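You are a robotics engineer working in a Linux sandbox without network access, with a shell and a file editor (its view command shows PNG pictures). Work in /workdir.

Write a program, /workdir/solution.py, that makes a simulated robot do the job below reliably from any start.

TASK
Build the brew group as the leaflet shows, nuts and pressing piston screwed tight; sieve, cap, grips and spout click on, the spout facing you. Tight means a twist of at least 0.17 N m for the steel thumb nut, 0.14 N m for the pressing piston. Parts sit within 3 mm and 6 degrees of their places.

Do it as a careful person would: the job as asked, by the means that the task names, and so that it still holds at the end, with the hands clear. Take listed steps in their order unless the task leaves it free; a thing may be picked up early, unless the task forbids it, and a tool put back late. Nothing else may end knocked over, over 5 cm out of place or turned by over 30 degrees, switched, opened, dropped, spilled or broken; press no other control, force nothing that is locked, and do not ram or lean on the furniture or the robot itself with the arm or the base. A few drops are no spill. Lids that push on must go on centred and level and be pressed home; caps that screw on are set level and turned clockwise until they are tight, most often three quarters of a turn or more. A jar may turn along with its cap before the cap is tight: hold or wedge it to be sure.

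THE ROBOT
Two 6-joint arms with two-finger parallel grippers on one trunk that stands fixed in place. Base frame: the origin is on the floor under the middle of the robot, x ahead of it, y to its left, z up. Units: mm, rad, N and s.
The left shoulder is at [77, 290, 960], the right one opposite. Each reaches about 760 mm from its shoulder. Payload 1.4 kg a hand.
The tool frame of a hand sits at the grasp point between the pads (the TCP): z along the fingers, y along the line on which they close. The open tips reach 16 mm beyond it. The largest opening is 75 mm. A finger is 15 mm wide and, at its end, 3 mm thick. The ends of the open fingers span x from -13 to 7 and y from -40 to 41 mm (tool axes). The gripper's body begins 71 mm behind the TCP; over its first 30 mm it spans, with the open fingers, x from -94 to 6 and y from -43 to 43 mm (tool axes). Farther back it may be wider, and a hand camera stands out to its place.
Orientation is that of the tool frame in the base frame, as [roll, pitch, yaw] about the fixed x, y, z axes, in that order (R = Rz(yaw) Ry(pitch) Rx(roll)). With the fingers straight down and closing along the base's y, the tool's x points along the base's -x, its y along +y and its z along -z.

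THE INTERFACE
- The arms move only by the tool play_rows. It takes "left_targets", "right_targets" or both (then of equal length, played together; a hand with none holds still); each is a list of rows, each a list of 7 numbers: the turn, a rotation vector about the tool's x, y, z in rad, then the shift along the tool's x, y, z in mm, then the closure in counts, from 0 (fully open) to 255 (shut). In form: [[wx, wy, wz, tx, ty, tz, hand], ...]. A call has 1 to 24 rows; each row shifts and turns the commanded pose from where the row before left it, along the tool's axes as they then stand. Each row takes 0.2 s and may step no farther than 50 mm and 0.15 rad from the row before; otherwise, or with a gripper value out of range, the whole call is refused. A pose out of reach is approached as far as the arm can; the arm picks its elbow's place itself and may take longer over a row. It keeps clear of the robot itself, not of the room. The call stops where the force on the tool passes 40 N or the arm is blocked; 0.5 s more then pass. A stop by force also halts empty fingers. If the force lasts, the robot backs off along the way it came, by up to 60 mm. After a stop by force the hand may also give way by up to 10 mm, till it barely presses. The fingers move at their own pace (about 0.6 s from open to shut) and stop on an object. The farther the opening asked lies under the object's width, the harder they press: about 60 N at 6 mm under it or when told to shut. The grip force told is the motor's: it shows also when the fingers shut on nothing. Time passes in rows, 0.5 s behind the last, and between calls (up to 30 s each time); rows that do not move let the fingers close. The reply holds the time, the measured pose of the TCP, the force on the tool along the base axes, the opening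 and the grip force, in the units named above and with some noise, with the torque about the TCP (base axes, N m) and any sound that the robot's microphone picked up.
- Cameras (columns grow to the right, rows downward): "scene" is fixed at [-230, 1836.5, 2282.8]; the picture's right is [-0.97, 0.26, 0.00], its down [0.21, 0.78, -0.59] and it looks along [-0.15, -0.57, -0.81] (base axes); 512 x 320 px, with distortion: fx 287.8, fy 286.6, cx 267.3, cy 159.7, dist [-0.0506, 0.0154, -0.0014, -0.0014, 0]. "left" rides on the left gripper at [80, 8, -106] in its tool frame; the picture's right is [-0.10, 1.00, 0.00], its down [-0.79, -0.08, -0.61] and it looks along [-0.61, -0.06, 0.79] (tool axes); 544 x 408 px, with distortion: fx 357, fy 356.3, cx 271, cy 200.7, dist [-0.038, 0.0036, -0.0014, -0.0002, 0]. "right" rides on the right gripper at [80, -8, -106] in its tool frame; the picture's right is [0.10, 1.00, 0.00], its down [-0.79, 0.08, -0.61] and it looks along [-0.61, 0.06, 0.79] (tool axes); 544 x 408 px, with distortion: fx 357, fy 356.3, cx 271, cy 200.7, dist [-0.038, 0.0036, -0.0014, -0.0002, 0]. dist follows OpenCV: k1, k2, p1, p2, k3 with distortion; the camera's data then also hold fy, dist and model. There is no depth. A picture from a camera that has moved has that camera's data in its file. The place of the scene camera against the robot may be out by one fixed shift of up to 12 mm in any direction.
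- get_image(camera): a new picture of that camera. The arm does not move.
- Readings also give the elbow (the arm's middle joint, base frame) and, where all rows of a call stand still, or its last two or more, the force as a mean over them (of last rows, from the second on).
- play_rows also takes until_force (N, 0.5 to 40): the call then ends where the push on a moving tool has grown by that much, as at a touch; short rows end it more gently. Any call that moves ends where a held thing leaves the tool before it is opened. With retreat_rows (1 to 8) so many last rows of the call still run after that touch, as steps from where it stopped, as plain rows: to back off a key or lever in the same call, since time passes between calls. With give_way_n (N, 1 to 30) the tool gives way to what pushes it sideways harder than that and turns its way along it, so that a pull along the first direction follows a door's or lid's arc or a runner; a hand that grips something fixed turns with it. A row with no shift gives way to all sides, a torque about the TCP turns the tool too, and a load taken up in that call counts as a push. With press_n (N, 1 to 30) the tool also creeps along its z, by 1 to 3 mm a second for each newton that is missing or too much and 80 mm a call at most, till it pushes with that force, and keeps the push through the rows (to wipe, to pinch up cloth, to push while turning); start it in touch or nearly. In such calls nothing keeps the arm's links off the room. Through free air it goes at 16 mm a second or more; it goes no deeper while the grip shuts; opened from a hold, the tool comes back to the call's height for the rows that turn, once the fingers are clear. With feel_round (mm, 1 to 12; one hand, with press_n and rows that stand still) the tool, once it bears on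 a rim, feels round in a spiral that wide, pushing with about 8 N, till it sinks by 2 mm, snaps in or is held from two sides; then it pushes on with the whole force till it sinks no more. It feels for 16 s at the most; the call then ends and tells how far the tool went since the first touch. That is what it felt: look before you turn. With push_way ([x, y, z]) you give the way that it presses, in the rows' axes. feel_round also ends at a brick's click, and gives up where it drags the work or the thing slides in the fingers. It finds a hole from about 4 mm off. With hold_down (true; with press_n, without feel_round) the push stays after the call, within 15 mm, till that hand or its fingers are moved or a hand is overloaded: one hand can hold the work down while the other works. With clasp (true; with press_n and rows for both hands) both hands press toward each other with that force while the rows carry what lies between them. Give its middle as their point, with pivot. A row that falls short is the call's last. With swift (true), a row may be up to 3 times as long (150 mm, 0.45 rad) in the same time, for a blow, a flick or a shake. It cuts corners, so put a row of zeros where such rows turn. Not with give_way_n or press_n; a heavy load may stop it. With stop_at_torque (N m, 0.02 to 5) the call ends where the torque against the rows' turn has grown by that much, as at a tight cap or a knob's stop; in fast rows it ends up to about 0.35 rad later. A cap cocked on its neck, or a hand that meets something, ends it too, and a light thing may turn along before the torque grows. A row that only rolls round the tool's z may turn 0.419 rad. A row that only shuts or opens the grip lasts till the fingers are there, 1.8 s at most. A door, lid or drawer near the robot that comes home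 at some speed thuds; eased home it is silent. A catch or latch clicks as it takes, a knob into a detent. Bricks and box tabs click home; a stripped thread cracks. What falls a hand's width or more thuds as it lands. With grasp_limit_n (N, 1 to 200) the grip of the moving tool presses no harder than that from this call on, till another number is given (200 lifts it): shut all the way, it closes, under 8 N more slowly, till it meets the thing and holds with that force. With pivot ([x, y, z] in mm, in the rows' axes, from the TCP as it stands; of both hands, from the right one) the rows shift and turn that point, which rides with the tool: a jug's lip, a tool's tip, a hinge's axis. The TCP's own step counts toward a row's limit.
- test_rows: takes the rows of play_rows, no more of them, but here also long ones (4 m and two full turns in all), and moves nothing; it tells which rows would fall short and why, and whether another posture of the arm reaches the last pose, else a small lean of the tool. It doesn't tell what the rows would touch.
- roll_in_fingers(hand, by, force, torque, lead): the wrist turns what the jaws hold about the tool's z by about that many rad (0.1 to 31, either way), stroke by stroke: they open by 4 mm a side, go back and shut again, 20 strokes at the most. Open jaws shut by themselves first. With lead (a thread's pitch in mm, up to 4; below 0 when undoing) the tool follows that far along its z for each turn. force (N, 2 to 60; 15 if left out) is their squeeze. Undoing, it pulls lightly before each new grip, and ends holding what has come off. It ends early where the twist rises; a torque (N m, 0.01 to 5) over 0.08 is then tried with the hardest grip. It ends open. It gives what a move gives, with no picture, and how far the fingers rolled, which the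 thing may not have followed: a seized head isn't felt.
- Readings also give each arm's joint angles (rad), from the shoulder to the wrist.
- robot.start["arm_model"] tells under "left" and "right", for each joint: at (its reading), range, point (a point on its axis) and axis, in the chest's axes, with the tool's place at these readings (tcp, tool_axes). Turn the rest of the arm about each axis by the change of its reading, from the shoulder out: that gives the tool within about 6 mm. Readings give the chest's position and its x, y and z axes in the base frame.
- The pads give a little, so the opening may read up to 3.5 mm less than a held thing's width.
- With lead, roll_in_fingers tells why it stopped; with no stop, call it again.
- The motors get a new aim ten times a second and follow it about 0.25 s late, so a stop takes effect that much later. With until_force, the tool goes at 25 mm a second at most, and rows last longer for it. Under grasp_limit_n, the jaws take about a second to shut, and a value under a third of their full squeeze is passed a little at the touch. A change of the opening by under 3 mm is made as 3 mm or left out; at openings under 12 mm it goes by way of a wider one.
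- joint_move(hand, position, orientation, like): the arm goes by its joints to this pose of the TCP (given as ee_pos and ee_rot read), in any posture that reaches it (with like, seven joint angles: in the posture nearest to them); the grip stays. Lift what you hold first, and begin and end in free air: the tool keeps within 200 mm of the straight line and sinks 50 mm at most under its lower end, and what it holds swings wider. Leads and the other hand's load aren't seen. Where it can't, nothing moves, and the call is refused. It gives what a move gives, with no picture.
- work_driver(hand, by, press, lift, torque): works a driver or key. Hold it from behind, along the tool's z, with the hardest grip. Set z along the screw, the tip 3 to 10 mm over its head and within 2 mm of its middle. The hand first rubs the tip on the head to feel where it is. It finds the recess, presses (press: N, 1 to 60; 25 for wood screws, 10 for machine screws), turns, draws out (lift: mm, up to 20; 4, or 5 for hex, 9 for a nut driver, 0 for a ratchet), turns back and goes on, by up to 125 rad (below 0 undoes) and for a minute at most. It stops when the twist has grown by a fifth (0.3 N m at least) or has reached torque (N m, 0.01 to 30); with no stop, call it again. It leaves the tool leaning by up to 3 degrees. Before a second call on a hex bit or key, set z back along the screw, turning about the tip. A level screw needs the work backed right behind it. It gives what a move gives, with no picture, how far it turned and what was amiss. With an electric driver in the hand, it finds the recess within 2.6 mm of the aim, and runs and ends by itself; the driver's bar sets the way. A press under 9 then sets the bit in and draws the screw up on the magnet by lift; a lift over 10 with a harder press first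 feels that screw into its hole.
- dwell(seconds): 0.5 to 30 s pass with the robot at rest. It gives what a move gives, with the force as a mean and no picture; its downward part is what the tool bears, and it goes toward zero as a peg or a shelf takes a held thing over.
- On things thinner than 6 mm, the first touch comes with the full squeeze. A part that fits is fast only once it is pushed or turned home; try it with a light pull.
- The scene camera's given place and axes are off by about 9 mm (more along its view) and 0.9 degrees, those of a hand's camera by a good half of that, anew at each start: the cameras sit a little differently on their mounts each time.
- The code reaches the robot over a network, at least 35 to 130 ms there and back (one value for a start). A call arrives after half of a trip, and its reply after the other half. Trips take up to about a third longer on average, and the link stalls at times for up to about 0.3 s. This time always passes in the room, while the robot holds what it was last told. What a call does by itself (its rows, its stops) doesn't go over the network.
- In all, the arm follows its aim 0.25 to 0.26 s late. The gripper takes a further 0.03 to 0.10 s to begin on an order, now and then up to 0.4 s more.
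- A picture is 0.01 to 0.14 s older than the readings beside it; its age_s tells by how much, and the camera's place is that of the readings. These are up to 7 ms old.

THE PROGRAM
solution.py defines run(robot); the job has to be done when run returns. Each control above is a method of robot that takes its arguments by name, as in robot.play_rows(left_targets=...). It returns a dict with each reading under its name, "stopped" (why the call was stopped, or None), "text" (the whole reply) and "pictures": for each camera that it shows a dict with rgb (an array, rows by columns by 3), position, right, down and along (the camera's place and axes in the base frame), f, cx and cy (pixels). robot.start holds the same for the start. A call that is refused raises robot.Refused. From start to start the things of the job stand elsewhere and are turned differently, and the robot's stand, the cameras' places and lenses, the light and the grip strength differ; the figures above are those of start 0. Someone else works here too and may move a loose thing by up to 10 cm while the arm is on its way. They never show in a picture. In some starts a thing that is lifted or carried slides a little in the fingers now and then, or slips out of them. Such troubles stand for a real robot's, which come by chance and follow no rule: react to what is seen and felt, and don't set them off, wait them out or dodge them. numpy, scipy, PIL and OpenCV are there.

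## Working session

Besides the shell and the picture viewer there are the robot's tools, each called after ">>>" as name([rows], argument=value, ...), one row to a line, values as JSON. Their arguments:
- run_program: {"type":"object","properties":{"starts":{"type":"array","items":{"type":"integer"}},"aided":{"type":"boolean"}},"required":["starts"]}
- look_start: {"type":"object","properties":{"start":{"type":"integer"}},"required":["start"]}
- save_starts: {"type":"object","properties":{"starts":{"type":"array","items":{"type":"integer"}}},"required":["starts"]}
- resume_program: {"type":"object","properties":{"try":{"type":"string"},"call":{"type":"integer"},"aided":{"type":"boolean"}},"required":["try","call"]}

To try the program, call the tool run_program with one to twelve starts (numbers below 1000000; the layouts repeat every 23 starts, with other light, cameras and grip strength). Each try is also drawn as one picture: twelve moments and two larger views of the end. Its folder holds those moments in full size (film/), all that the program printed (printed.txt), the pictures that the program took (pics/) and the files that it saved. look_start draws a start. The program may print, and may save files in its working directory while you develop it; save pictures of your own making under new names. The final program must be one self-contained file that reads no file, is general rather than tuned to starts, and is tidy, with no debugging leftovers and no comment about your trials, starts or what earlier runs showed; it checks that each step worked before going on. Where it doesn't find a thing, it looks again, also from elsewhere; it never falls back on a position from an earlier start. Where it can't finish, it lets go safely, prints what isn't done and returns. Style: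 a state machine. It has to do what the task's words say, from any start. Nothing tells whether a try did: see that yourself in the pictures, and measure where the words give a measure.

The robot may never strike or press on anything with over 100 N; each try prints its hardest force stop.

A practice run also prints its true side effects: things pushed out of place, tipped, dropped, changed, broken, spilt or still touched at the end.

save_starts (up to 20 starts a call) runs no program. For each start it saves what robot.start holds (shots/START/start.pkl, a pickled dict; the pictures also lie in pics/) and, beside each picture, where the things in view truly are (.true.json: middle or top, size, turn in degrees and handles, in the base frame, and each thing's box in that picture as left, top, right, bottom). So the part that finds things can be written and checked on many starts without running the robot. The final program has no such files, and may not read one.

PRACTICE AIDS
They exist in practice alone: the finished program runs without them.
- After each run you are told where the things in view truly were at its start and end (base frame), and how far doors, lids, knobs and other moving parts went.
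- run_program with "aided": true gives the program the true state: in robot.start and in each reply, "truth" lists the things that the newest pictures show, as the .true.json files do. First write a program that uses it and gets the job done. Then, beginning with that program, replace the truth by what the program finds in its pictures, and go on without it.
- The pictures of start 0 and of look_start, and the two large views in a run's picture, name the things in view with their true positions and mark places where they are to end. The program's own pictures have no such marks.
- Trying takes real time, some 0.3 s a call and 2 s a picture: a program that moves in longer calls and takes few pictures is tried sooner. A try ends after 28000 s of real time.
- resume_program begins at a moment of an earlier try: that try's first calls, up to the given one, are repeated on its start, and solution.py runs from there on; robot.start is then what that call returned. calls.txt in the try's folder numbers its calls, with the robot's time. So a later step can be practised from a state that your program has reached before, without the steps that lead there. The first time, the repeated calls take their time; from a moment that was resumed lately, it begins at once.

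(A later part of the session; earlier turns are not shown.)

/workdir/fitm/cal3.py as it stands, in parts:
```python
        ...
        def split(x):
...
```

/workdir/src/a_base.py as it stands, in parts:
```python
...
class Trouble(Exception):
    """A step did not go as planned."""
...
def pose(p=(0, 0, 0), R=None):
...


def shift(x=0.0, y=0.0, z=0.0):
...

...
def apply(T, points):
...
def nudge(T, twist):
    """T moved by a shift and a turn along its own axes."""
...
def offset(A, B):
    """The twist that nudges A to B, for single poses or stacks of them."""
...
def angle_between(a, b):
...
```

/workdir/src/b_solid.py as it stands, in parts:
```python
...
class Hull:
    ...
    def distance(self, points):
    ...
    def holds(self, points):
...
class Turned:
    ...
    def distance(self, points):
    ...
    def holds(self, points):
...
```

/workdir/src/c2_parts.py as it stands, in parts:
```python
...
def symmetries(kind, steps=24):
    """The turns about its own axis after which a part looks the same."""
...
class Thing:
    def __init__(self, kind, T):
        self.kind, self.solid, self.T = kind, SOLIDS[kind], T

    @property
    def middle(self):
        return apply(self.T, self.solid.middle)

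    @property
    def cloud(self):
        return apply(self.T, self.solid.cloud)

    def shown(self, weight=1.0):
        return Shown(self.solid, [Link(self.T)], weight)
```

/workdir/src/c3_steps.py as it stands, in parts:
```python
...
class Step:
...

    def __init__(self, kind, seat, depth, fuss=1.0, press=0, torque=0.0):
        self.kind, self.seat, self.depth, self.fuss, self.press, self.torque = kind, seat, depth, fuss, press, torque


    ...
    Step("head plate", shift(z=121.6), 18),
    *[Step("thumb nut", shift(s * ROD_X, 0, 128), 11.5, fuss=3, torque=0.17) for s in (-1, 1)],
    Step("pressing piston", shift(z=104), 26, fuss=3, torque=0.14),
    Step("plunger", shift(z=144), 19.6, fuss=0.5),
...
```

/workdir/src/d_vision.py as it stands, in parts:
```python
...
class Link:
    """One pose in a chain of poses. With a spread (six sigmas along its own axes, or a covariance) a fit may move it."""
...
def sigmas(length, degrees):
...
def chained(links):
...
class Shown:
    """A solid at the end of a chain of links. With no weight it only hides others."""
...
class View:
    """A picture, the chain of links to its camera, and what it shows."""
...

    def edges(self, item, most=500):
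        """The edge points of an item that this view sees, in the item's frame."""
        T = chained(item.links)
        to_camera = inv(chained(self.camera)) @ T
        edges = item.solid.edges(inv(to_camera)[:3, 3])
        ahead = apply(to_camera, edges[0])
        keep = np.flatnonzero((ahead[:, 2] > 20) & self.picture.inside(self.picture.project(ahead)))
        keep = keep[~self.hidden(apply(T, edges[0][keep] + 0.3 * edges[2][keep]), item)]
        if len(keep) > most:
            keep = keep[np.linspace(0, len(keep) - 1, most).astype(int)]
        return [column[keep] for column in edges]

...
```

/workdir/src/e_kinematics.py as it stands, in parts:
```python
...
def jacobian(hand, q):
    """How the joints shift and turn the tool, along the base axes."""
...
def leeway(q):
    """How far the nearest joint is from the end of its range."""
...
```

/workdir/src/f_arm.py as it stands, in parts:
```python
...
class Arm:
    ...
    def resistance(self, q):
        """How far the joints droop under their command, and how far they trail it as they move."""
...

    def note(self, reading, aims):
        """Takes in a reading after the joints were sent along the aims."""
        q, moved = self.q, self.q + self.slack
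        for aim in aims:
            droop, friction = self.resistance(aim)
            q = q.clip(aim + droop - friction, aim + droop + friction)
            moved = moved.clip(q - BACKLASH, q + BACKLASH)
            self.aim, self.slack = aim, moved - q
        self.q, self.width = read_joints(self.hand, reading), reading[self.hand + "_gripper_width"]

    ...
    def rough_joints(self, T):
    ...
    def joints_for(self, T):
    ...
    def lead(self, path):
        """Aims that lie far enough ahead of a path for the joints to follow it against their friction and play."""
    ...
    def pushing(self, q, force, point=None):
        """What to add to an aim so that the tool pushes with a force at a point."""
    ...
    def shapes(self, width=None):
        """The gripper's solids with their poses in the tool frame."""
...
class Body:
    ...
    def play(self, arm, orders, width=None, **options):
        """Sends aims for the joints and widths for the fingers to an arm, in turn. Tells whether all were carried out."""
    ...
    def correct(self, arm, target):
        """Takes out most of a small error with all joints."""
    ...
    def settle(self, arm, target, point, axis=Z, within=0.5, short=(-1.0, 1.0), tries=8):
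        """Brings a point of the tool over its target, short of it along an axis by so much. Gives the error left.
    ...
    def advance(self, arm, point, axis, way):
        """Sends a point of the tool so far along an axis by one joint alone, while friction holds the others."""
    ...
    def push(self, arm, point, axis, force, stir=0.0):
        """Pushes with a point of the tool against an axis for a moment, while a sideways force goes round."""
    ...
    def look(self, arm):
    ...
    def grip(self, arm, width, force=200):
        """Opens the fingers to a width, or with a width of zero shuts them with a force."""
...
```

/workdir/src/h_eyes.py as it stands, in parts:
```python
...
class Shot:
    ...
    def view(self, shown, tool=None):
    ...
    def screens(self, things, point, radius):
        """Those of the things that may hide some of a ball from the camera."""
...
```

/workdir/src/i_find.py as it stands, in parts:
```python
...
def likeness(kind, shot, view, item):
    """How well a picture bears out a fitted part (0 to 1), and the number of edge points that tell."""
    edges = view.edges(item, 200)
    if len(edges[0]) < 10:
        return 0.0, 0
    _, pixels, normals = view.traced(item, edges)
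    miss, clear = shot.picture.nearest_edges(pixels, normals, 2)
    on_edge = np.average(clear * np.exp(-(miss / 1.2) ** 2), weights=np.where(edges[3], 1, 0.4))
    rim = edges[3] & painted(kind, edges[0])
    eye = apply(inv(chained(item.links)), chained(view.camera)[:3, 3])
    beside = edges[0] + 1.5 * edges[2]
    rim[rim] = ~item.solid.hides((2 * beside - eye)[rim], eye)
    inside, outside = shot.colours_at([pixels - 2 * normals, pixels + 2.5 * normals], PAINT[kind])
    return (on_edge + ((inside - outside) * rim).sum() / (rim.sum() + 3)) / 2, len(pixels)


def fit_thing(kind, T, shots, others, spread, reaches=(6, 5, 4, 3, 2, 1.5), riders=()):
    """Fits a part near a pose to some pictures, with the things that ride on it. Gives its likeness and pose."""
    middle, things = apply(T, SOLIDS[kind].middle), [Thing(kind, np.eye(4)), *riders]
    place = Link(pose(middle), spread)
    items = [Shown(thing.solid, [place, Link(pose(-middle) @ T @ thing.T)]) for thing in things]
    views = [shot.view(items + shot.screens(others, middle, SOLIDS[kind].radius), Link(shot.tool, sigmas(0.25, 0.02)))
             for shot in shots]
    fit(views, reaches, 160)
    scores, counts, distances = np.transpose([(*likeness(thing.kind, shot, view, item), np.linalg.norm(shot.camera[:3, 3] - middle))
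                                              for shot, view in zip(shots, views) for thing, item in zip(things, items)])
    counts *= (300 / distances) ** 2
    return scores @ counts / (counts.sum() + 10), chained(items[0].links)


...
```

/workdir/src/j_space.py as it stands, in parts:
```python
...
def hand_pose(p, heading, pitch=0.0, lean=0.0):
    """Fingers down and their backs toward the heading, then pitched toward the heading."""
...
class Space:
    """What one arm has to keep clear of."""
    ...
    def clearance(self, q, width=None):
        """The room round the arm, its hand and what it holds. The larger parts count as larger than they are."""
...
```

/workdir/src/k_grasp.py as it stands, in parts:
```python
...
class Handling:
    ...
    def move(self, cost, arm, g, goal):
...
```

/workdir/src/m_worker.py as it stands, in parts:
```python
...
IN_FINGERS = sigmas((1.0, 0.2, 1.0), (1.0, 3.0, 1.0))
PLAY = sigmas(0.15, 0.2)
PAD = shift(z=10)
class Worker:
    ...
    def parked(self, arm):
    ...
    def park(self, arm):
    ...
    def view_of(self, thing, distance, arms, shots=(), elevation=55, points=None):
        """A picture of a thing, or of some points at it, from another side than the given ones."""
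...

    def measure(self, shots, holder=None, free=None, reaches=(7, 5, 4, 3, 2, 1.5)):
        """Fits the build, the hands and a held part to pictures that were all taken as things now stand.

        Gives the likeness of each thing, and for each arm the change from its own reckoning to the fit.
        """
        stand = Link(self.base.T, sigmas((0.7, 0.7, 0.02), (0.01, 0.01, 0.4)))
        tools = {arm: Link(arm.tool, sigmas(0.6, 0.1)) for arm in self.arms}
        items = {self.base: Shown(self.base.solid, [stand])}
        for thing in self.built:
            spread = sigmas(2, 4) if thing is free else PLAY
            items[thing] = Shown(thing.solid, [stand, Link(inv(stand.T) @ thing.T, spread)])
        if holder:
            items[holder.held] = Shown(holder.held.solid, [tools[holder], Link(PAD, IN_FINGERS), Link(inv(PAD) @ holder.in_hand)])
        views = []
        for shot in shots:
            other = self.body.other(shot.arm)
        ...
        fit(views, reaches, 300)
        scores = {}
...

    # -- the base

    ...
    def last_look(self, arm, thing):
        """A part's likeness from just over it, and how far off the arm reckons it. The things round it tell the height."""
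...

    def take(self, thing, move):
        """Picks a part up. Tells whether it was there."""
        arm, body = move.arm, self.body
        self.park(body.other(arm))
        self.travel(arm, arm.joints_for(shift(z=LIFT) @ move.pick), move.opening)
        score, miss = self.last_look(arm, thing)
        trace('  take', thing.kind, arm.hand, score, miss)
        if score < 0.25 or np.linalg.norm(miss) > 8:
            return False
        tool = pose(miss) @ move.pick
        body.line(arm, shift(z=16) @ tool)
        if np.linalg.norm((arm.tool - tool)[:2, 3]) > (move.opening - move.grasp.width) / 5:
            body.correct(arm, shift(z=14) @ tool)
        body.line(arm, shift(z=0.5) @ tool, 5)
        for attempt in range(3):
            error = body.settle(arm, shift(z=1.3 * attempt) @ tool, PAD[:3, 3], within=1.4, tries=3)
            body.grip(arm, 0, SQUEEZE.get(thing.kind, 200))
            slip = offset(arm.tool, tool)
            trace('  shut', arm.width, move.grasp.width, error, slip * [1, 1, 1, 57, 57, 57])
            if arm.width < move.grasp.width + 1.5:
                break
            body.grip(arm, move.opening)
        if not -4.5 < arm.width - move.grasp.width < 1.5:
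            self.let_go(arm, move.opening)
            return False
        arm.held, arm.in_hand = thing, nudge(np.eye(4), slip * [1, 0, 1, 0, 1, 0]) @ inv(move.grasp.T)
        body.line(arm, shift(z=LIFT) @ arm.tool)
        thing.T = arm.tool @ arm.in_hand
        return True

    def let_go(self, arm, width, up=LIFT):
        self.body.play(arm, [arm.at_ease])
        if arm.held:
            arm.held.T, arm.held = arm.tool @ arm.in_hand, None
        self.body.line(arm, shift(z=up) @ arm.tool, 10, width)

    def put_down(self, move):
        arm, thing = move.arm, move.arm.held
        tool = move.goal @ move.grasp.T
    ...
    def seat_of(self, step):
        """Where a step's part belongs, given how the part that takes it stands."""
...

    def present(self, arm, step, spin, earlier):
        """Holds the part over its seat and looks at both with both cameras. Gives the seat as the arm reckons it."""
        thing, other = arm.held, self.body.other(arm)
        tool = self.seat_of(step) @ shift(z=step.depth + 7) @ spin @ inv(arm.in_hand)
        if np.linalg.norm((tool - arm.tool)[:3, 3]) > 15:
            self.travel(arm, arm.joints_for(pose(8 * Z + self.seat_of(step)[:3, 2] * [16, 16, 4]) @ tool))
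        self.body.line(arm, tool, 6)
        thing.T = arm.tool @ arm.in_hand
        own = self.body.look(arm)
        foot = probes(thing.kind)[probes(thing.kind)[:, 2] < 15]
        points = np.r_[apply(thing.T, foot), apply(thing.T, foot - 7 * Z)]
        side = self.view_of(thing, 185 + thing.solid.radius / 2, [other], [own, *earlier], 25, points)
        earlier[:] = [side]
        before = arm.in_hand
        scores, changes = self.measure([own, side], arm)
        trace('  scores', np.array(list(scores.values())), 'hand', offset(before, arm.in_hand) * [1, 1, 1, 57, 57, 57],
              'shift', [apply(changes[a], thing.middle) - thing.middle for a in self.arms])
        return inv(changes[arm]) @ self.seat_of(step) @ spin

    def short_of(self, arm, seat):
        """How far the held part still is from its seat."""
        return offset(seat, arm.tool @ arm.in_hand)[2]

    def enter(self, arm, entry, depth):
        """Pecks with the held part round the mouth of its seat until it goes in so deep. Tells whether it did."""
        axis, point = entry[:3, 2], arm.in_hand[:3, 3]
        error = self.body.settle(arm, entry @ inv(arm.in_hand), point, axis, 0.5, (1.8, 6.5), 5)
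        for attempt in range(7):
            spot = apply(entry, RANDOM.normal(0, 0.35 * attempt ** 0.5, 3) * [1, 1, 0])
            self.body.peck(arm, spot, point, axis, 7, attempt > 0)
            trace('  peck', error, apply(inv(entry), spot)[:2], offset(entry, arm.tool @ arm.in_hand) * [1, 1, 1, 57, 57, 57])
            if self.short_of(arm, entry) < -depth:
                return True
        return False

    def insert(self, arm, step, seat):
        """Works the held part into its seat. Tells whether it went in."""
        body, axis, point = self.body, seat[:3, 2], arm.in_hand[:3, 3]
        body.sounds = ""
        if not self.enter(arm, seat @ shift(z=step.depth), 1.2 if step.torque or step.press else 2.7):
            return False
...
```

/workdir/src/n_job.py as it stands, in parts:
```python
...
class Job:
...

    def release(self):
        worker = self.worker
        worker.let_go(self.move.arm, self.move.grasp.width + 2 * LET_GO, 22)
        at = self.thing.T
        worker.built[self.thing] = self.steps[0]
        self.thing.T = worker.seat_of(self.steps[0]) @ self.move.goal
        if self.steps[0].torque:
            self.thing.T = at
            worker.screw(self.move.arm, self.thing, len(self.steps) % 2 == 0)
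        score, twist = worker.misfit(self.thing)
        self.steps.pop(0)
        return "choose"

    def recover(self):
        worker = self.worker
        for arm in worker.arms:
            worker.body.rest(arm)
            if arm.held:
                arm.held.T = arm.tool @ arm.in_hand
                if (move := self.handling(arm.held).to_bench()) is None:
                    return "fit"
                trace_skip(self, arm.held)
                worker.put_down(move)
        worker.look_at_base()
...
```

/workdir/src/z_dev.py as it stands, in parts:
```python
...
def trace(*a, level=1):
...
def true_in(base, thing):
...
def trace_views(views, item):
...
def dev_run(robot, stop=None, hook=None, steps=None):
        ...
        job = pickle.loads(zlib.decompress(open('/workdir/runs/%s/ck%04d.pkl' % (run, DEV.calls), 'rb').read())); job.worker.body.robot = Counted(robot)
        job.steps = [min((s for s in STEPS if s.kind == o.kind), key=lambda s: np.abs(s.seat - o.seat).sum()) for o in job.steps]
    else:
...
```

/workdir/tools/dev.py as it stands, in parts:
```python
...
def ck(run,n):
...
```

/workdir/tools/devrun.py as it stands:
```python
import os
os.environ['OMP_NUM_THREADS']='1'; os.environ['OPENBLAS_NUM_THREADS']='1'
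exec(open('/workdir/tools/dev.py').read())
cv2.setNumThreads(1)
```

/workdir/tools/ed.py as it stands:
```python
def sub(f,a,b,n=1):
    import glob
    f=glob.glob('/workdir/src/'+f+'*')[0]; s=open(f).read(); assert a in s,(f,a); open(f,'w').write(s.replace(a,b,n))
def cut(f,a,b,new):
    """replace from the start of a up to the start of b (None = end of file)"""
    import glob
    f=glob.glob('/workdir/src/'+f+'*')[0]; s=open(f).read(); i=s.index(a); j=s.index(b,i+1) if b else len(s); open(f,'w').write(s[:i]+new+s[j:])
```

View /workdir/pics/a.png

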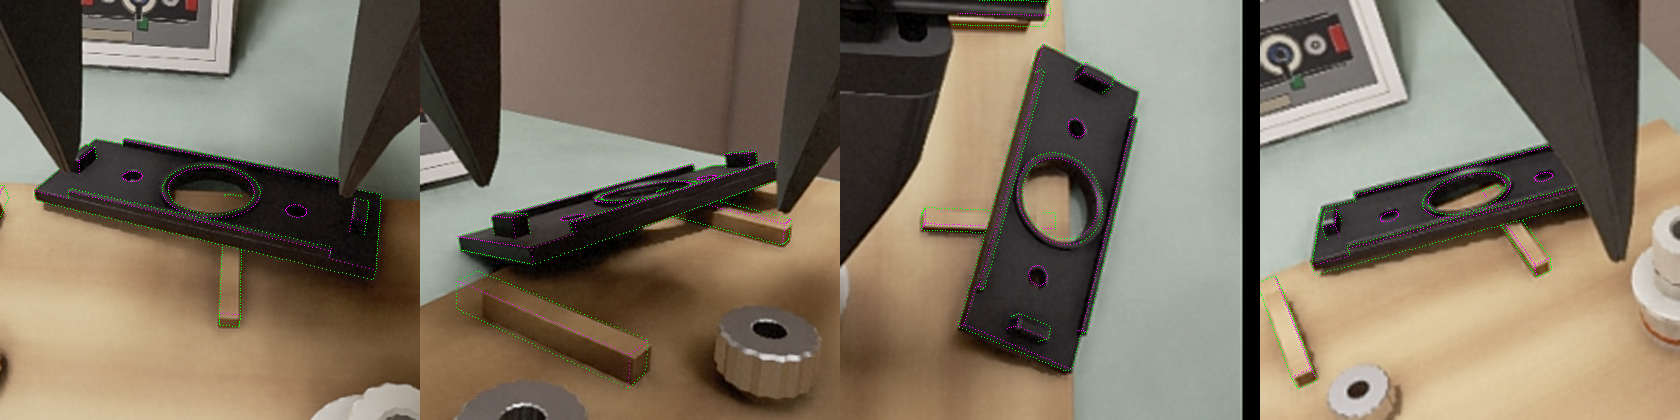

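```bash
cd /workdir && cat > /tmp/e2.py <<'EOF'
import sys; sys.path.insert(0,'/workdir/tools')
from ed import *
sub('i_','''    eye = apply(inv(chained(item.links))''','''    if kind == "thumb nut":  # its flank mirrors what lies round it
        rim &= (edges[0] - item.solid.middle) @ chained(item.links)[2, :3] > 2.5
    eye = apply(inv(chained(item.links))''')
cut('m_','    def take(self','    def let_go','''    def take(self, thing, move):
        """Picks a part up. Tells whether it was there."""
        arm, body = move.arm, self.body
        self.park(body.other(arm))
        self.travel(arm, arm.joints_for(shift(z=LIFT) @ move.pick), move.opening)
        score, miss = self.last_look(arm, thing)
        trace('  take', thing.kind, arm.hand, score, miss)
        if score < 0.25 or np.linalg.norm(miss) > 8:
            return False
        tool = pose(miss) @ move.pick
        body.line(arm, shift(z=16) @ tool)
        if np.linalg.norm((arm.tool - tool)[:2, 3]) > (move.opening - move.grasp.width) / 5:
            body.correct(arm, shift(z=14) @ tool)
        if not self.close_on(thing, move, tool):
            return False
        body.line(arm, shift(z=LIFT) @ arm.tool)
        thing.T = arm.tool @ arm.in_hand
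        return True

    def close_on(self, thing, move, tool):
        """Comes down on a part from just above and shuts the fingers. Tells whether they hold it as planned."""
        arm, body = move.arm, self.body
        body.line(arm, shift(z=0.5) @ tool, 5)
        for attempt in range(3):
            error = body.settle(arm, shift(z=1.3 * attempt) @ tool, PAD[:3, 3], within=1.4, tries=3)
            body.grip(arm, 0, SQUEEZE.get(thing.kind, 200))
            slip, excess = offset(arm.tool, tool), arm.width - move.grasp.width
            trace('  shut', arm.width, move.grasp.width, error, slip * [1, 1, 1, 57, 57, 57])
            if -4.5 < excess < 1.8:
                arm.held, arm.in_hand = thing, nudge(np.eye(4), slip * [1, 0, 1, 0, 1, 0]) @ inv(move.grasp.T)
                return True
            if excess < 0 or attempt == 2:
                break
            body.grip(arm, move.opening)
        self.let_go(arm, move.opening)
        return False

''')
cut('m_','    def measure(','    # -- the base','''    def measure(self, shots, holder=None, free=None):
        """Fits the build, the hands and a held part to pictures that were all taken as things now stand.

        Gives the likeness of each thing, and for each arm the change from its own reckoning to the fit.
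        """
        stand = Link(self.base.T, sigmas((0.7, 0.7, 0.02), (0.01, 0.01, 0.4)))
        tools = {arm: Link(arm.tool, sigmas(0.6, 0.1)) for arm in self.arms}
        items = {self.base: Shown(self.base.solid, [stand])}
        for thing in self.built:
            spread = sigmas(2, 4) if thing is free else PLAY
            items[thing] = Shown(thing.solid, [stand, Link(inv(stand.T) @ thing.T, spread)])
        if holder:
            free = holder.held
            items[free] = Shown(free.solid, [tools[holder], Link(PAD, IN_FINGERS), Link(inv(PAD) @ holder.in_hand)])
        views = []
        for shot in shots:
            other = self.body.other(shot.arm)
            hand = [Shown(solid, [tools[other], Link(T)], 0) for solid, T in other.shapes()]
            views.append(shot.view([*items.values(), *hand], tools[shot.arm]))
        fit(views, (7, 5, 4, 3, 2, 1.5), 300)
        if free and fit_anew(free.kind, items[free], shots, views, SLID if holder else sigmas((2, 2, 6), 4)):
            fit(views, (3, 2, 1.5), 300)
        for thing, item in items.items():
            thing.T = chained(item.links)
        if holder:
            holder.in_hand = chained(items[free].links[1:])
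        trace_views(views, items[free or self.base])
        return ({thing: mean_likeness(thing.kind, item, shots, views) for thing, item in items.items()},
                {arm: tools[arm].T @ inv(arm.tool) for arm in self.arms})

''')
sub('m_','PLAY = sigmas','SLID = sigmas((4, 0, 4), (0, 12, 0))\nPLAY = sigmas')
sub('i_','def fit_thing','''def mean_likeness(kind, item, shots, views):
    scores, counts = np.transpose([likeness(kind, shot, view, item) for shot, view in zip(shots, views)])
    return scores @ counts / (counts.sum() + 3)


def fit_anew(kind, item, shots, views, spread):
    """Fits the second link of an item again from scattered starts, all else held. Tells whether that was clearly better."""
    anchor, link, *rest = item.links
    best = mean_likeness(kind, item, shots, views) + 0.04, None
    for twist in RANDOM.normal(0, spread, (6 if best[0] > 0.6 else 24, 6)):
        trial = Shown(item.solid, [Link(anchor.T), Link(nudge(link.prior, twist), 4 * np.linalg.inv(link.information)), *rest])
        alone = [View(view.picture, [Link(chained(view.camera))], [trial] + view.in_front_of(item)) for view in views]
        fit(alone, (9, 7, 5, 3, 2, 1.5), 120)
        best = max(best, (mean_likeness(kind, trial, shots, alone), trial.links[1].T), key=first)
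    if best[1] is not None:
        trace('  anew', kind, best[0], offset(link.T, best[1]) * [1, 1, 1, 57, 57, 57])
        link.T = link.prior = best[1]
    return best[1] is not None


def fit_thing''')
sub('d_','''    def edges(self, item, most''','''    def in_front_of(self, item):
        """The other solids that may hide some of an item, as mere screens."""
        line = np.linspace(apply(chained(item.links), item.solid.middle), chained(self.camera)[:3, 3], 30)
        return [Shown(other.solid, [Link(chained(other.links))], 0) for other in self.shown if other is not item
                and other.solid.distance(apply(inv(chained(other.links)), line)).min() < item.solid.radius + 10]

    def edges(self, item, most''')
cut('m_','    def present(',None,'''    def present(self, arm, step, spin, earlier):
        """Holds the part over its seat and looks at both with both cameras. Gives the seat as the arm reckons it."""
        thing, other, cloud = arm.held, self.body.other(arm), arm.held.solid.cloud
        foot = cloud[cloud[:, 2] < 12]
        foot = foot[::len(foot) // 30 + 1]
        for attempt in range(3):
            tool = self.seat_of(step) @ shift(z=step.depth + 7) @ spin @ inv(arm.in_hand)
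            if leeway(arm.joints_for(tool)) < 0.02:
                raise Trouble("the %s sits too far askew in the fingers" % thing.kind)
            if np.linalg.norm((tool - arm.tool)[:3, 3]) > 20:
                self.travel(arm, arm.joints_for(pose(10 * Z + self.seat_of(step)[:3, 2] * [16, 16, 4]) @ tool))
            elif self.space(arm).clearance(arm.joints_for(tool)) < Space(arm, self.bench).clearance(arm.joints_for(tool)) - 10:
                self.park(other)
            self.body.line(arm, tool, 6)
            thing.T = arm.tool @ arm.in_hand
            own = self.body.look(arm)
            if attempt and not self.parked(other):
                side = self.body.look(other)
            else:
                side = self.view_of(thing, 185 + thing.solid.radius / 2, [other], [own, *earlier], 25, apply(thing.T, np.r_[foot, foot - 7 * Z]))
            earlier[:] = [side]
            before = arm.in_hand
            scores, changes = self.measure([own, side], arm)
            trace('  scores', np.array(list(scores.values())), 'hand', offset(before, arm.in_hand) * [1, 1, 1, 57, 57, 57],
                  'shift', [apply(changes[a], thing.middle) - thing.middle for a in self.arms], true_in(self.base, thing))
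            seat = inv(changes[arm]) @ self.seat_of(step) @ spin
            if np.linalg.norm(offset(seat, arm.tool @ arm.in_hand)[3:6 if thing.kind in NOT_ROUND else 5]) < step.askew:
                break
        return seat

    def short_of(self, arm, seat):
        """How far the held part still is from its seat; without end if it is beside it."""
        twist = offset(seat, arm.tool @ arm.in_hand)
        return twist[2] if np.linalg.norm(twist[:2]) < 4 else np.inf

    def enter(self, arm, entry, depth):
        """Pecks with the held part round the mouth of its seat until it goes in so deep. Tells whether it did."""
        body, axis, point = self.body, entry[:3, 2], arm.in_hand[:3, 3]

        def height():
            return offset(entry, arm.tool @ arm.in_hand)[2]

        for attempt in range(4):
            spot = entry @ pose(RANDOM.normal(0, 0.3 * attempt ** 0.5, 3) * [1, 1, 0])
            error = body.settle(arm, spot @ inv(arm.in_hand), point, axis, 0.45, (1.5, 12), 10)
            body.advance(arm, point, axis, -height() - 7)
            trace('  peck', error, offset(entry, spot)[:2], offset(entry, arm.tool @ arm.in_hand) * [1, 1, 1, 57, 57, 57])
            if height() > -depth:
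                body.push(arm, point, axis, 4, 1.3)
                trace('  stir', offset(entry, arm.tool @ arm.in_hand) * [1, 1, 1, 57, 57, 57])
            if self.short_of(arm, entry) < -depth:
                return True
            body.advance(arm, point, axis, 6 - height())
        return False

    def insert(self, arm, step, seat):
        """Works the held part into its seat. Tells whether it went in."""
        body, axis, point = self.body, seat[:3, 2], arm.in_hand[:3, 3]
        body.sounds = ""
        if not self.enter(arm, seat @ shift(z=step.depth), 1.2 if step.press else 2.7):
            return False
        if self.short_of(arm, seat) > step.thread + 5 and not step.press:
            body.line(arm, seat @ shift(z=step.thread - 3) @ inv(arm.in_hand), 6)
            trace('  slid', offset(seat, arm.tool @ arm.in_hand) * [1, 1, 1, 57, 57, 57])
        for force, stir in ((0.6 * step.press, 0), (step.press, 0), (1.3 * step.press, 2)) if step.press else ((4, 1), (8, 2.5)):
            if "click" in body.sounds if step.press else self.short_of(arm, seat) < step.thread + 1.5:
                return True
            body.push(arm, point, axis, force, stir)
            trace('  push', force, stir, offset(seat, arm.tool @ arm.in_hand) * [1, 1, 1, 57, 57, 57])
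        return self.short_of(arm, seat) < step.thread + 6

    def withdraw(self, arm, step, seat):
        self.body.line(arm, seat @ shift(z=step.depth + 12) @ inv(arm.in_hand), 8)

    def misfit(self, thing, shots):
        """A built part's likeness in pictures, how far it is off its seat, and by what angle."""
        scores, _ = self.measure(shots, free=thing)
        twists = offset(self.seat_of(self.built[thing]) @ symmetries(thing.kind, 360), thing.T)
        angle = np.linalg.norm(twists[:, 3:], axis=1).min()
        trace('  misfit', thing.kind, scores[thing], twists[0, :3], angle / DEG, true_in(self.base, thing))
        return scores[thing], twists[0, :3], angle

    # -- screwing

    def screw(self, thing, torque):
        """Turns a part down its thread with a light grip that slips in the end, then tightens it. Tells whether it is tight."""
        seat, width = self.seat_of(self.built[thing]), HOLDS[thing.kind][0][2]
        arm, sweep = widest_sweep(self.arms, self.bench, thing, seat)
        if arm is None:
            raise Trouble("no hand can turn the " + thing.kind)
        self.park(self.body.other(arm))
        self.travel(arm, arm.joints_for(shift(z=28) @ sweep[0]), width + SCREW_PLAY)
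        self.body.line(arm, sweep[0], 7)
        for stroke in range(40):
            if self.stroke(arm, sweep, width, stroke > 0) > 0.12 or stroke % 8 == 7:
                self.misfit(thing, [self.body.look(arm)])
                if self.tighten(arm, sweep, width, torque):
                    break
            elif stroke < 3: self.misfit(thing, [self.body.look(arm)])
        self.body.line(arm, shift(z=22) @ arm.tool, 8, width + SCREW_PLAY)
        return stroke < 39

    def stroke(self, arm, sweep, width, back):
        """Swings back with open fingers, shuts them lightly and turns. Gives the twist that is left at the end."""
        orders = [width + SCREW_PLAY, *arm.lead([arm.joints_for(shift(z=1) @ T) for T in (*sweep[-2::-1], sweep[0])])] if back else []
        path = [arm.joints_for(T) for T in (*sweep, sweep[-1])]
        turning = [aim + arm.pushing(q, -Z, apply(T, PAD[:3, 3])) for aim, q, T in zip(arm.lead(path), path, (*sweep, sweep[-1]))]
        self.body.play(arm, orders + [0] + turning[1:], swift=True, grasp_limit_n=14)
        trace('  stroke', 'lag', (arm.aim - arm.at_ease) * 1000, 'off', offset(sweep[-1], arm.tool)[:3], arm.width, arm.twist)
        return arm.twist

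    def tighten(self, arm, sweep, width, torque):
        """Takes a part hard and twists it with about twice a torque. Tells whether it held out against that."""
        middle = sweep[len(sweep) // 2:][::-1]
        self.body.play(arm, [width + SCREW_PLAY, *arm.lead([arm.joints_for(T) for T in (*middle, middle[-1])]), 0], swift=True, grasp_limit_n=200)
        for _ in range(8):
            before, lag = arm.q[5], arm.resistance(arm.q)[1][5]
            twisting = jacobian(arm.hand, arm.q)[5] * -1000 * (torque + 0.2) / STIFFNESS - lag * np.eye(6)[5]
            self.body.play(arm, [arm.at_ease + share * twisting for share in (0.5, 1, 1, 1)])
            trace('  tighten', (arm.q[5] - before) * 1000, (arm.aim - arm.at_ease) * 1000, arm.twist, arm.width)
            if arm.twist > torque + 0.1:
                return True
            if arm.twist < 0.08:
                break
        return False

''')
sub('f_','''    def note(self''','''    @property
    def twist(self):
        """The clockwise torque, in N m, with which the hand turns what it holds."""
        return ((self.at_ease - self.aim - self.resistance(self.q)[1]) * STIFFNESS)[5] / 1000

    def note(self''')
open('/workdir/src/l_screw.py','w').write('''# ---------------------------------------------------------------- sweeps for screwing

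SCREW_PLAY = 14.0  # how much wider than the part the fingers are as they swing back
SCREW_TIPS = {"thumb nut": 8.5, "pressing piston": 47.0}  # how high over its seat the fingertips stay


def widest_sweep(arms, bench, thing, seat):
    """The arm and the tool poses, in clockwise order, for the longest strokes that can screw a part down."""
    best, tips = (0, None, None), np.r_[thing.T[:2, 3], seat[2, 3] + SCREW_TIPS[thing.kind]]
    for arm, pitch in itertools.product(arms, (0, 6, 12, 20)):
        space, run = Space(arm, bench, thing), []
        for heading in range(150, -151, -15):
            tool = hand_pose(tips, heading * DEG, pitch * DEG) @ shift(1, 0, -TIP - 0.1 * pitch)
            postures = arm.rough_joints(np.array([tool, shift(z=28) @ tool]))
            free = leeway(postures[0]) > 0.13 and leeway(postures[1]) > 0.03
            run = run + [tool] if free and space.clearance(postures[0], HOLDS[thing.kind][0][2] + SCREW_PLAY) > 1 else []
            if len(run) > 2:
                travel = np.ptp(arm.rough_joints(np.array(run[-10:]))[:, :5], axis=0).sum()
                best = max(best, (len(run[-10:]) - pitch / 8 - travel, arm, run[-10:]), key=first)
    trace('  sweep', best[0], best[1] and best[1].hand, best[2] and len(best[2]), best[2] and angle_between(best[2][0][:3, 2], -Z) / DEG)
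    return best[1:]


''')
sub('c3','''    def __init__(self, kind, seat, depth, fuss=1.0, press=0, torque=0.0):
        self.kind, self.seat, self.depth, self.fuss, self.press, self.torque = kind, seat, depth, fuss, press, torque
''','''    def __init__(self, kind, seat, depth, fuss=1.0, press=0, thread=0.0, torque=0.0):
        self.kind, self.seat, self.depth, self.fuss = kind, seat, depth, fuss
        self.press, self.thread, self.torque = press, thread, torque
        self.askew = (1.2 if kind in ("cylinder", "side frame", "head plate") else 2.5) * DEG
''')
sub('c3','fuss=3, torque=0.17','fuss=3, thread=7.5, torque=0.17')
sub('c3','fuss=3, torque=0.14','fuss=3, thread=7.5, torque=0.14')
cut('n_','    def release(','    def recover','''    def release(self):
        worker, step, arm = self.worker, self.steps[0], self.move.arm
        worker.let_go(arm, self.move.grasp.width + 2 * LET_GO, 22)
        worker.built[self.thing] = step
        self.thing.T = worker.seat_of(step) @ shift(z=step.thread) @ self.move.goal
        return "check"

    def check(self):
        worker, step = self.worker, self.steps[0]
        score, miss, angle = worker.misfit(self.thing, [worker.body.look(arm) for arm in worker.arms])
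        if step.torque:
            return "screw"
        self.steps.pop(0)
        return "choose"

    def screw(self):
        worker, step = self.worker, self.steps[0]
        worker.screw(self.thing, step.torque)
        score, miss, angle = worker.misfit(self.thing, [worker.body.look(arm) for arm in worker.arms if not worker.parked(arm)])
        self.steps.pop(0)
        return "choose"

''')
sub('z_',"        job.steps = [min(","        for a in job.worker.arms: a.__dict__.setdefault('bias', np.zeros(6))\n        job.worker.built = {t: min((s for s in STEPS if s.kind == o.kind), key=lambda s: np.abs(s.seat - o.seat).sum()) for t, o in job.worker.built.items()}\n        if steps: job.steps = steps(int(os.getcwd().split('start')[-1]))\n        job.steps = [min(")
EOF
python3 /tmp/e2.py && cat > fitm/sw1.py <<'EOF'
exec(open('/workdir/tools/devrun.py').read())
job=ck('021_start12',312); w=job.worker
print([ (t.kind) for t in w.loose], [s.kind for s in job.steps])
for a in w.arms: a.held=None
w.bench.things=[w.base]
for s in STEPS[:13]:
    th=Thing(s.kind,w.base.T@s.seat); w.bench.things.append(th)
    if s.torque: widest_sweep(w.arms,w.bench,th,th.T)
EOF
python3 fitm/sw1.py; ls runs/021_start12/ck* runs/021_start1/ck* | tr '\n' ' '
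```

```text
['head plate', 'side frame', 'pressing piston', 'ejector piston', 'sieve', 'locking pin', 'piston ring', 'thumb nut', 'thumb nut', 'cap', 'grip', 'grip', 'spout', 'plunger'] ['side frame', 'head plate', 'pressing piston', 'plunger', 'cap', 'spout', 'grip', 'grip']
   0   sweep 9.2 right 10 0.0
   0   sweep 9.5 right 10 0.0
   0   sweep 9.4 right 10 0.0
runs/021_start1/ck0000.pkl runs/021_start1/ck0042.pkl runs/021_start1/ck0057.pkl runs/021_start1/ck0076.pkl runs/021_start1/ck0085.pkl runs/021_start1/ck0094.pkl runs/021_start1/ck0103.pkl runs/021_start1/ck0111.pkl runs/021_start1/ck0119.pkl runs/021_start1/ck0127.pkl runs/021_start1/ck0135.pkl runs/021_start1/ck0144.pkl runs/021_start1/ck0152.pkl runs/021_start1/ck0154.pkl runs/021_start1/ck0181.pkl runs/021_start1/ck0185.pkl runs/021_start1/ck0227.pkl runs/021_start1/ck0245.pkl runs/021_start1/ck0257.pkl runs/021_start1/ck0266.pkl runs/021_start1/ck0270.pkl runs/021_start1/ck0288.pkl runs/021_start1/ck0297.pkl runs/021_start1/ck0302.pkl runs/021_start1/ck0309.pkl runs/021_start1/ck0315.pkl runs/021_start12/ck0000.pkl runs/021_start12/ck0042.pkl runs/021_start12/ck0059.pkl runs/021_start12/ck0078.pkl runs/021_start12/ck0088.pkl runs/021_start12/ck0097.pkl runs/021_start12/ck0106.pkl runs/021_start12/ck0114.pkl runs/021_start12/ck0122.pkl runs/021_start12/ck0130.pkl runs/021_start12/ck0132.pkl runs/021_start12/ck0147.pkl runs/021_start12/ck0159.pkl runs/021_start12/ck0163.pkl runs/021_start12/ck0171.pkl runs/021_start12/ck0181.pkl runs/021_start12/ck0185.pkl runs/021_start12/ck0195.pkl runs/021_start12/ck0214.pkl runs/021_start12/ck0218.pkl runs/021_start12/ck0228.pkl runs/021_start12/ck0261.pkl runs/021_start12/ck0262.pkl runs/021_start12/ck0273.pkl runs/021_start12/ck0277.pkl runs/021_start12/ck0287.pkl runs/021_start12/ck0312.pkl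 
```

```bash
cd /workdir && echo "021_start12 312" > resume.txt && cat > solution.py <<'EOF'
exec(open('/workdir/tools/devrun.py').read())
def run(robot): dev_run(robot, steps=lambda s: {12: STEPS[8:]}.get(s, STEPS[:5]), stop=lambda job: time.time() - DEV.t0 > 1300)
EOF
```

```text
(no output)
```

>>> resume_program(try="021_start12", call=312, aided=true)

```text
start 12: the program ran to its end; ended at 1478 s after 345 calls; force stops 0; side effects: none; picture: runs/022_start12/film.png
truly, at the start (base frame, mm): brew group base middle [486.0, -39.0, 810.0], turned -2.0 degrees; ejector piston middle [349.0, 44.0, 762.0], turned -129.0 degrees; locking pin middle [328.0, 263.0, 748.0], turned 71.0 degrees; piston ring middle [396.0, 271.0, 758.0], turned -91.0 degrees; brew cylinder middle [491.0, 150.0, 770.0], turned -152.0 degrees; long spring middle [486.0, 264.0, 777.0], turned -91.0 degrees; side frame middle [591.0, 257.0, 801.0], turned -91.0 degrees; long spring middle [487.0, 324.0, 777.0], turned -91.0 degrees; side frame middle [590.0, 167.0, 801.0], turned -91.0 degrees; head plate middle [591.0, -290.0, 763.0], turned -90.0 degrees; valve plunger middle [736.0, -328.0, 755.0], turned 169.0 degrees; coffee sieve middle [398.0, 341.0, 758.0], turned -91.0 degrees; steel thumb nut middle [480.0, -200.0, 755.0], turned -121.0 degrees; steel thumb nut middle [521.0, -244.0, 755.0], turned 178.0 degrees; pressing piston middle [518.0, -364.0, 778.0], turned -9.0 degrees; valve cap middle [410.0, -439.0, 760.0], turned 41.0 degrees
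truly, at the end (base frame, mm): brew group base middle [365.0, -31.0, 810.0], turned -88.0 degrees; ejector piston middle [376.0, -278.0, 770.0], turned 171.0 degrees; locking pin middle [320.0, 248.0, 747.0], turned -113.0 degrees; piston ring middle [397.0, 271.0, 758.0], turned -91.0 degrees; brew cylinder middle [365.0, -31.0, 804.0], turned 93.0 degrees; side frame middle [363.0, 26.0, 809.0], turned -87.0 degrees; side frame middle [367.0, -87.0, 809.0], turned -88.0 degrees; head plate middle [365.0, -30.0, 869.0], turned -87.0 degrees; valve plunger middle [736.0, -328.0, 755.0], turned 169.0 degrees; coffee sieve middle [398.0, 341.0, 758.0], turned -91.0 degrees; steel thumb nut middle [357.0, 59.0, 764.0], turned -96.0 degrees; steel thumb nut middle [521.0, -244.0, 755.0], turned 178.0 degrees; pressing piston middle [518.0, -364.0, 778.0], turned -9.0 degrees; valve cap middle [410.0, -439.0, 760.0], turned 41.0 degrees; coffee spout middle [448.0, -267.0, 757.0], turned 5.0 degrees; release grip middle [329.0, 194.0, 747.0], turned -40.0 degrees
```

>>> run_program(starts=[16,8,10], aided=true)

```text
start 16: the program ran to its end; ended at 771 s after 411 calls; force stops 0; side effects: none; picture: runs/023_start16/film.png
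truly, at the start (base frame, mm): brew group base middle [489.0, -8.0, 810.0], turned -73.0 degrees; ejector piston middle [366.0, 189.0, 770.0], turned -61.0 degrees; locking pin middle [397.0, 236.0, 755.0], turned -88.0 degrees; piston ring middle [385.0, 301.0, 758.0], turned -88.0 degrees; brew cylinder middle [478.0, 203.0, 770.0], turned -88.0 degrees; long spring middle [475.0, 298.0, 777.0], turned -88.0 degrees; side frame middle [580.0, 296.0, 801.0], turned -88.0 degrees; long spring middle [473.0, 358.0, 777.0], turned -88.0 degrees; side frame middle [583.0, 207.0, 801.0], turned -88.0 degrees; head plate middle [649.0, -150.0, 755.0], turned -97.0 degrees; valve plunger middle [394.0, -144.0, 763.0], turned 57.0 degrees; coffee sieve middle [383.0, 370.0, 758.0], turned -88.0 degrees; steel thumb nut middle [532.0, -182.0, 755.0], turned 15.0 degrees; steel thumb nut middle [486.0, -194.0, 755.0], turned -39.0 degrees; pressing piston middle [474.0, -378.0, 778.0], turned -163.0 degrees; valve cap middle [334.0, -209.0, 752.0], turned -6.0 degrees
truly, at the end (base frame, mm): brew group base middle [374.0, 4.0, 810.0], turned -89.0 degrees; ejector piston middle [374.0, 3.0, 778.0], turned -144.0 degrees; brew cylinder middle [489.0, 205.0, 770.0], turned -88.0 degrees; long spring middle [471.0, 299.0, 777.0], turned -95.0 degrees; side frame middle [578.0, 296.0, 801.0], turned -89.0 degrees; long spring middle [470.0, 359.0, 777.0], turned -89.0 degrees; side frame middle [583.0, 206.0, 801.0], turned -89.0 degrees; head plate middle [649.0, -150.0, 755.0], turned -97.0 degrees; valve plunger middle [494.0, -276.0, 763.0], turned 39.0 degrees; steel thumb nut middle [532.0, -182.0, 755.0], turned 15.0 degrees; steel thumb nut middle [486.0, -194.0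, 755.0], turned -39.0 degrees; pressing piston middle [474.0, -378.0, 778.0], turned -163.0 degrees; valve cap middle [334.0, -209.0, 752.0], turned -6.0 degrees; coffee spout middle [655.0, -288.0, 749.0], turned 106.0 degrees; release grip middle [379.0, -205.0, 755.0], turned 1.0 degrees; release grip middle [351.0, -284.0, 755.0], turned 1.0 degrees

start 8: the program ran to its end; ended at 105 s after 46 calls; force stops 0; side effects: none; picture: runs/023_start8/film.png
truly, at the start (base frame, mm): brew group base middle [557.0, 31.0, 810.0], turned -94.0 degrees; ejector piston middle [369.0, 239.0, 770.0], turned 165.0 degrees; locking pin middle [611.0, 178.0, 747.0], turned 93.0 degrees; piston ring middle [386.0, 355.0, 758.0], turned -90.0 degrees; brew cylinder middle [510.0, 279.0, 770.0], turned -84.0 degrees; side frame middle [581.0, 345.0, 801.0], turned -90.0 degrees; long spring middle [476.0, 410.0, 777.0], turned -90.0 degrees; side frame middle [581.0, 255.0, 801.0], turned -90.0 degrees; head plate middle [634.0, -164.0, 759.0], turned -67.0 degrees; coffee sieve middle [386.0, 425.0, 758.0], turned -90.0 degrees; steel thumb nut middle [510.0, -146.0, 755.0], turned 81.0 degrees; pressing piston middle [465.0, -327.0, 778.0], turned 115.0 degrees; valve cap middle [390.0, -325.0, 760.0], turned 149.0 degrees; coffee spout middle [425.0, -170.0, 757.0], turned 70.0 degrees; release grip middle [327.0, -246.0, 747.0], turned 11.0 degrees; brew group parts board middle [491.0, 325.0, 755.0], turned -90.0 degrees
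truly, at the end (base frame, mm): brew group base middle [557.0, 31.0, 810.0], turned -94.0 degrees; ejector piston middle [369.0, 239.0, 770.0], turned 165.0 degrees; brew cylinder middle [510.0, 279.0, 770.0], turned -84.0 degrees; side frame middle [581.0, 345.0, 801.0], turned -90.0 degrees; side frame middle [581.0, 255.0, 801.0], turned -90.0 degrees; head plate middle [634.0, -164.0, 759.0], turned -67.0 degrees; coffee sieve middle [386.0, 425.0, 758.0], turned -90.0 degrees; steel thumb nut middle [510.0, -146.0, 755.0], turned 81.0 degrees; steel thumb nut middle [501.0, -185.0, 755.0], turned -90.0 degrees; pressing piston middle [465.0, -327.0, 778.0], turned 115.0 degrees; valve cap middle [390.0, -325.0, 760.0], turned 149.0 degrees; coffee spout middle [425.0, -170.0, 757.0], turned 70.0 degrees; release grip middle [377.0, -104.0, 755.0], turned -53.0 degrees; release grip middle [327.0, -246.0, 747.0], turned 11.0 degrees; brew group fittings board middle [491.0, -225.0, 748.0], turned -90.0 degrees; brew group leaflet middle [817.0, 115.0, 873.0], turned -91.0 degrees

start 10: the program ran to its end; ended at 467 s after 226 calls; force stops 0; side effects: bg pin is still touched; picture: runs/023_start10/film.png
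truly, at the start (base frame, mm): brew group base middle [585.0, 3.0, 810.0], turned -78.0 degrees; ejector piston middle [391.0, 218.0, 770.0], turned -112.0 degrees; piston ring middle [357.0, 298.0, 758.0], turned -83.0 degrees; brew cylinder middle [459.0, 209.0, 770.0], turned -83.0 degrees; side frame middle [552.0, 311.0, 801.0], turned -83.0 degrees; long spring middle [440.0, 363.0, 777.0], turned -83.0 degrees; side frame middle [563.0, 221.0, 801.0], turned -83.0 degrees; head plate middle [601.0, -230.0, 763.0], turned 90.0 degrees; coffee sieve middle [349.0, 367.0, 758.0], turned -83.0 degrees; steel thumb nut middle [479.0, -224.0, 755.0], turned 33.0 degrees; steel thumb nut middle [531.0, -225.0, 755.0], turned -4.0 degrees; pressing piston middle [525.0, -305.0, 778.0], turned 91.0 degrees; valve cap middle [376.0, -230.0, 760.0], turned 80.0 degrees; coffee spout middle [426.0, -355.0, 757.0], turned 152.0 degrees; release grip middle [532.0, -384.0, 755.0], turned -66.0 degrees; release grip middle [374.0, -286.0, 755.0], turned -20.0 degrees
truly, at the end (base frame, mm): brew group base middle [479.0, -4.0, 810.0], turned -97.0 degrees; ejector piston middle [479.0, -4.0, 778.0], turned 160.0 degrees; locking pin middle [367.0, 7.0, 786.0], turned -130.0 degrees; brew cylinder middle [459.0, 209.0, 770.0], turned -83.0 degrees; long spring middle [447.0, 303.0, 777.0], turned -83.0 degrees; side frame middle [552.0, 311.0, 801.0], turned -83.0 degrees; long spring middle [440.0, 363.0, 777.0], turned -83.0 degrees; side frame middle [563.0, 221.0, 801.0], turned -83.0 degrees; head plate middle [601.0, -230.0, 763.0], turned 90.0 degrees; valve plunger middle [592.0, -352.0, 763.0], turned -90.0 degrees; coffee sieve middle [349.0, 367.0, 758.0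], turned -83.0 degrees; steel thumb nut middle [479.0, -224.0, 755.0], turned 33.0 degrees; steel thumb nut middle [531.0, -225.0, 755.0], turned -4.0 degrees; pressing piston middle [525.0, -305.0, 778.0], turned 91.0 degrees; valve cap middle [376.0, -230.0, 760.0], turned 80.0 degrees; coffee spout middle [426.0, -355.0, 757.0], turned 152.0 degrees
```

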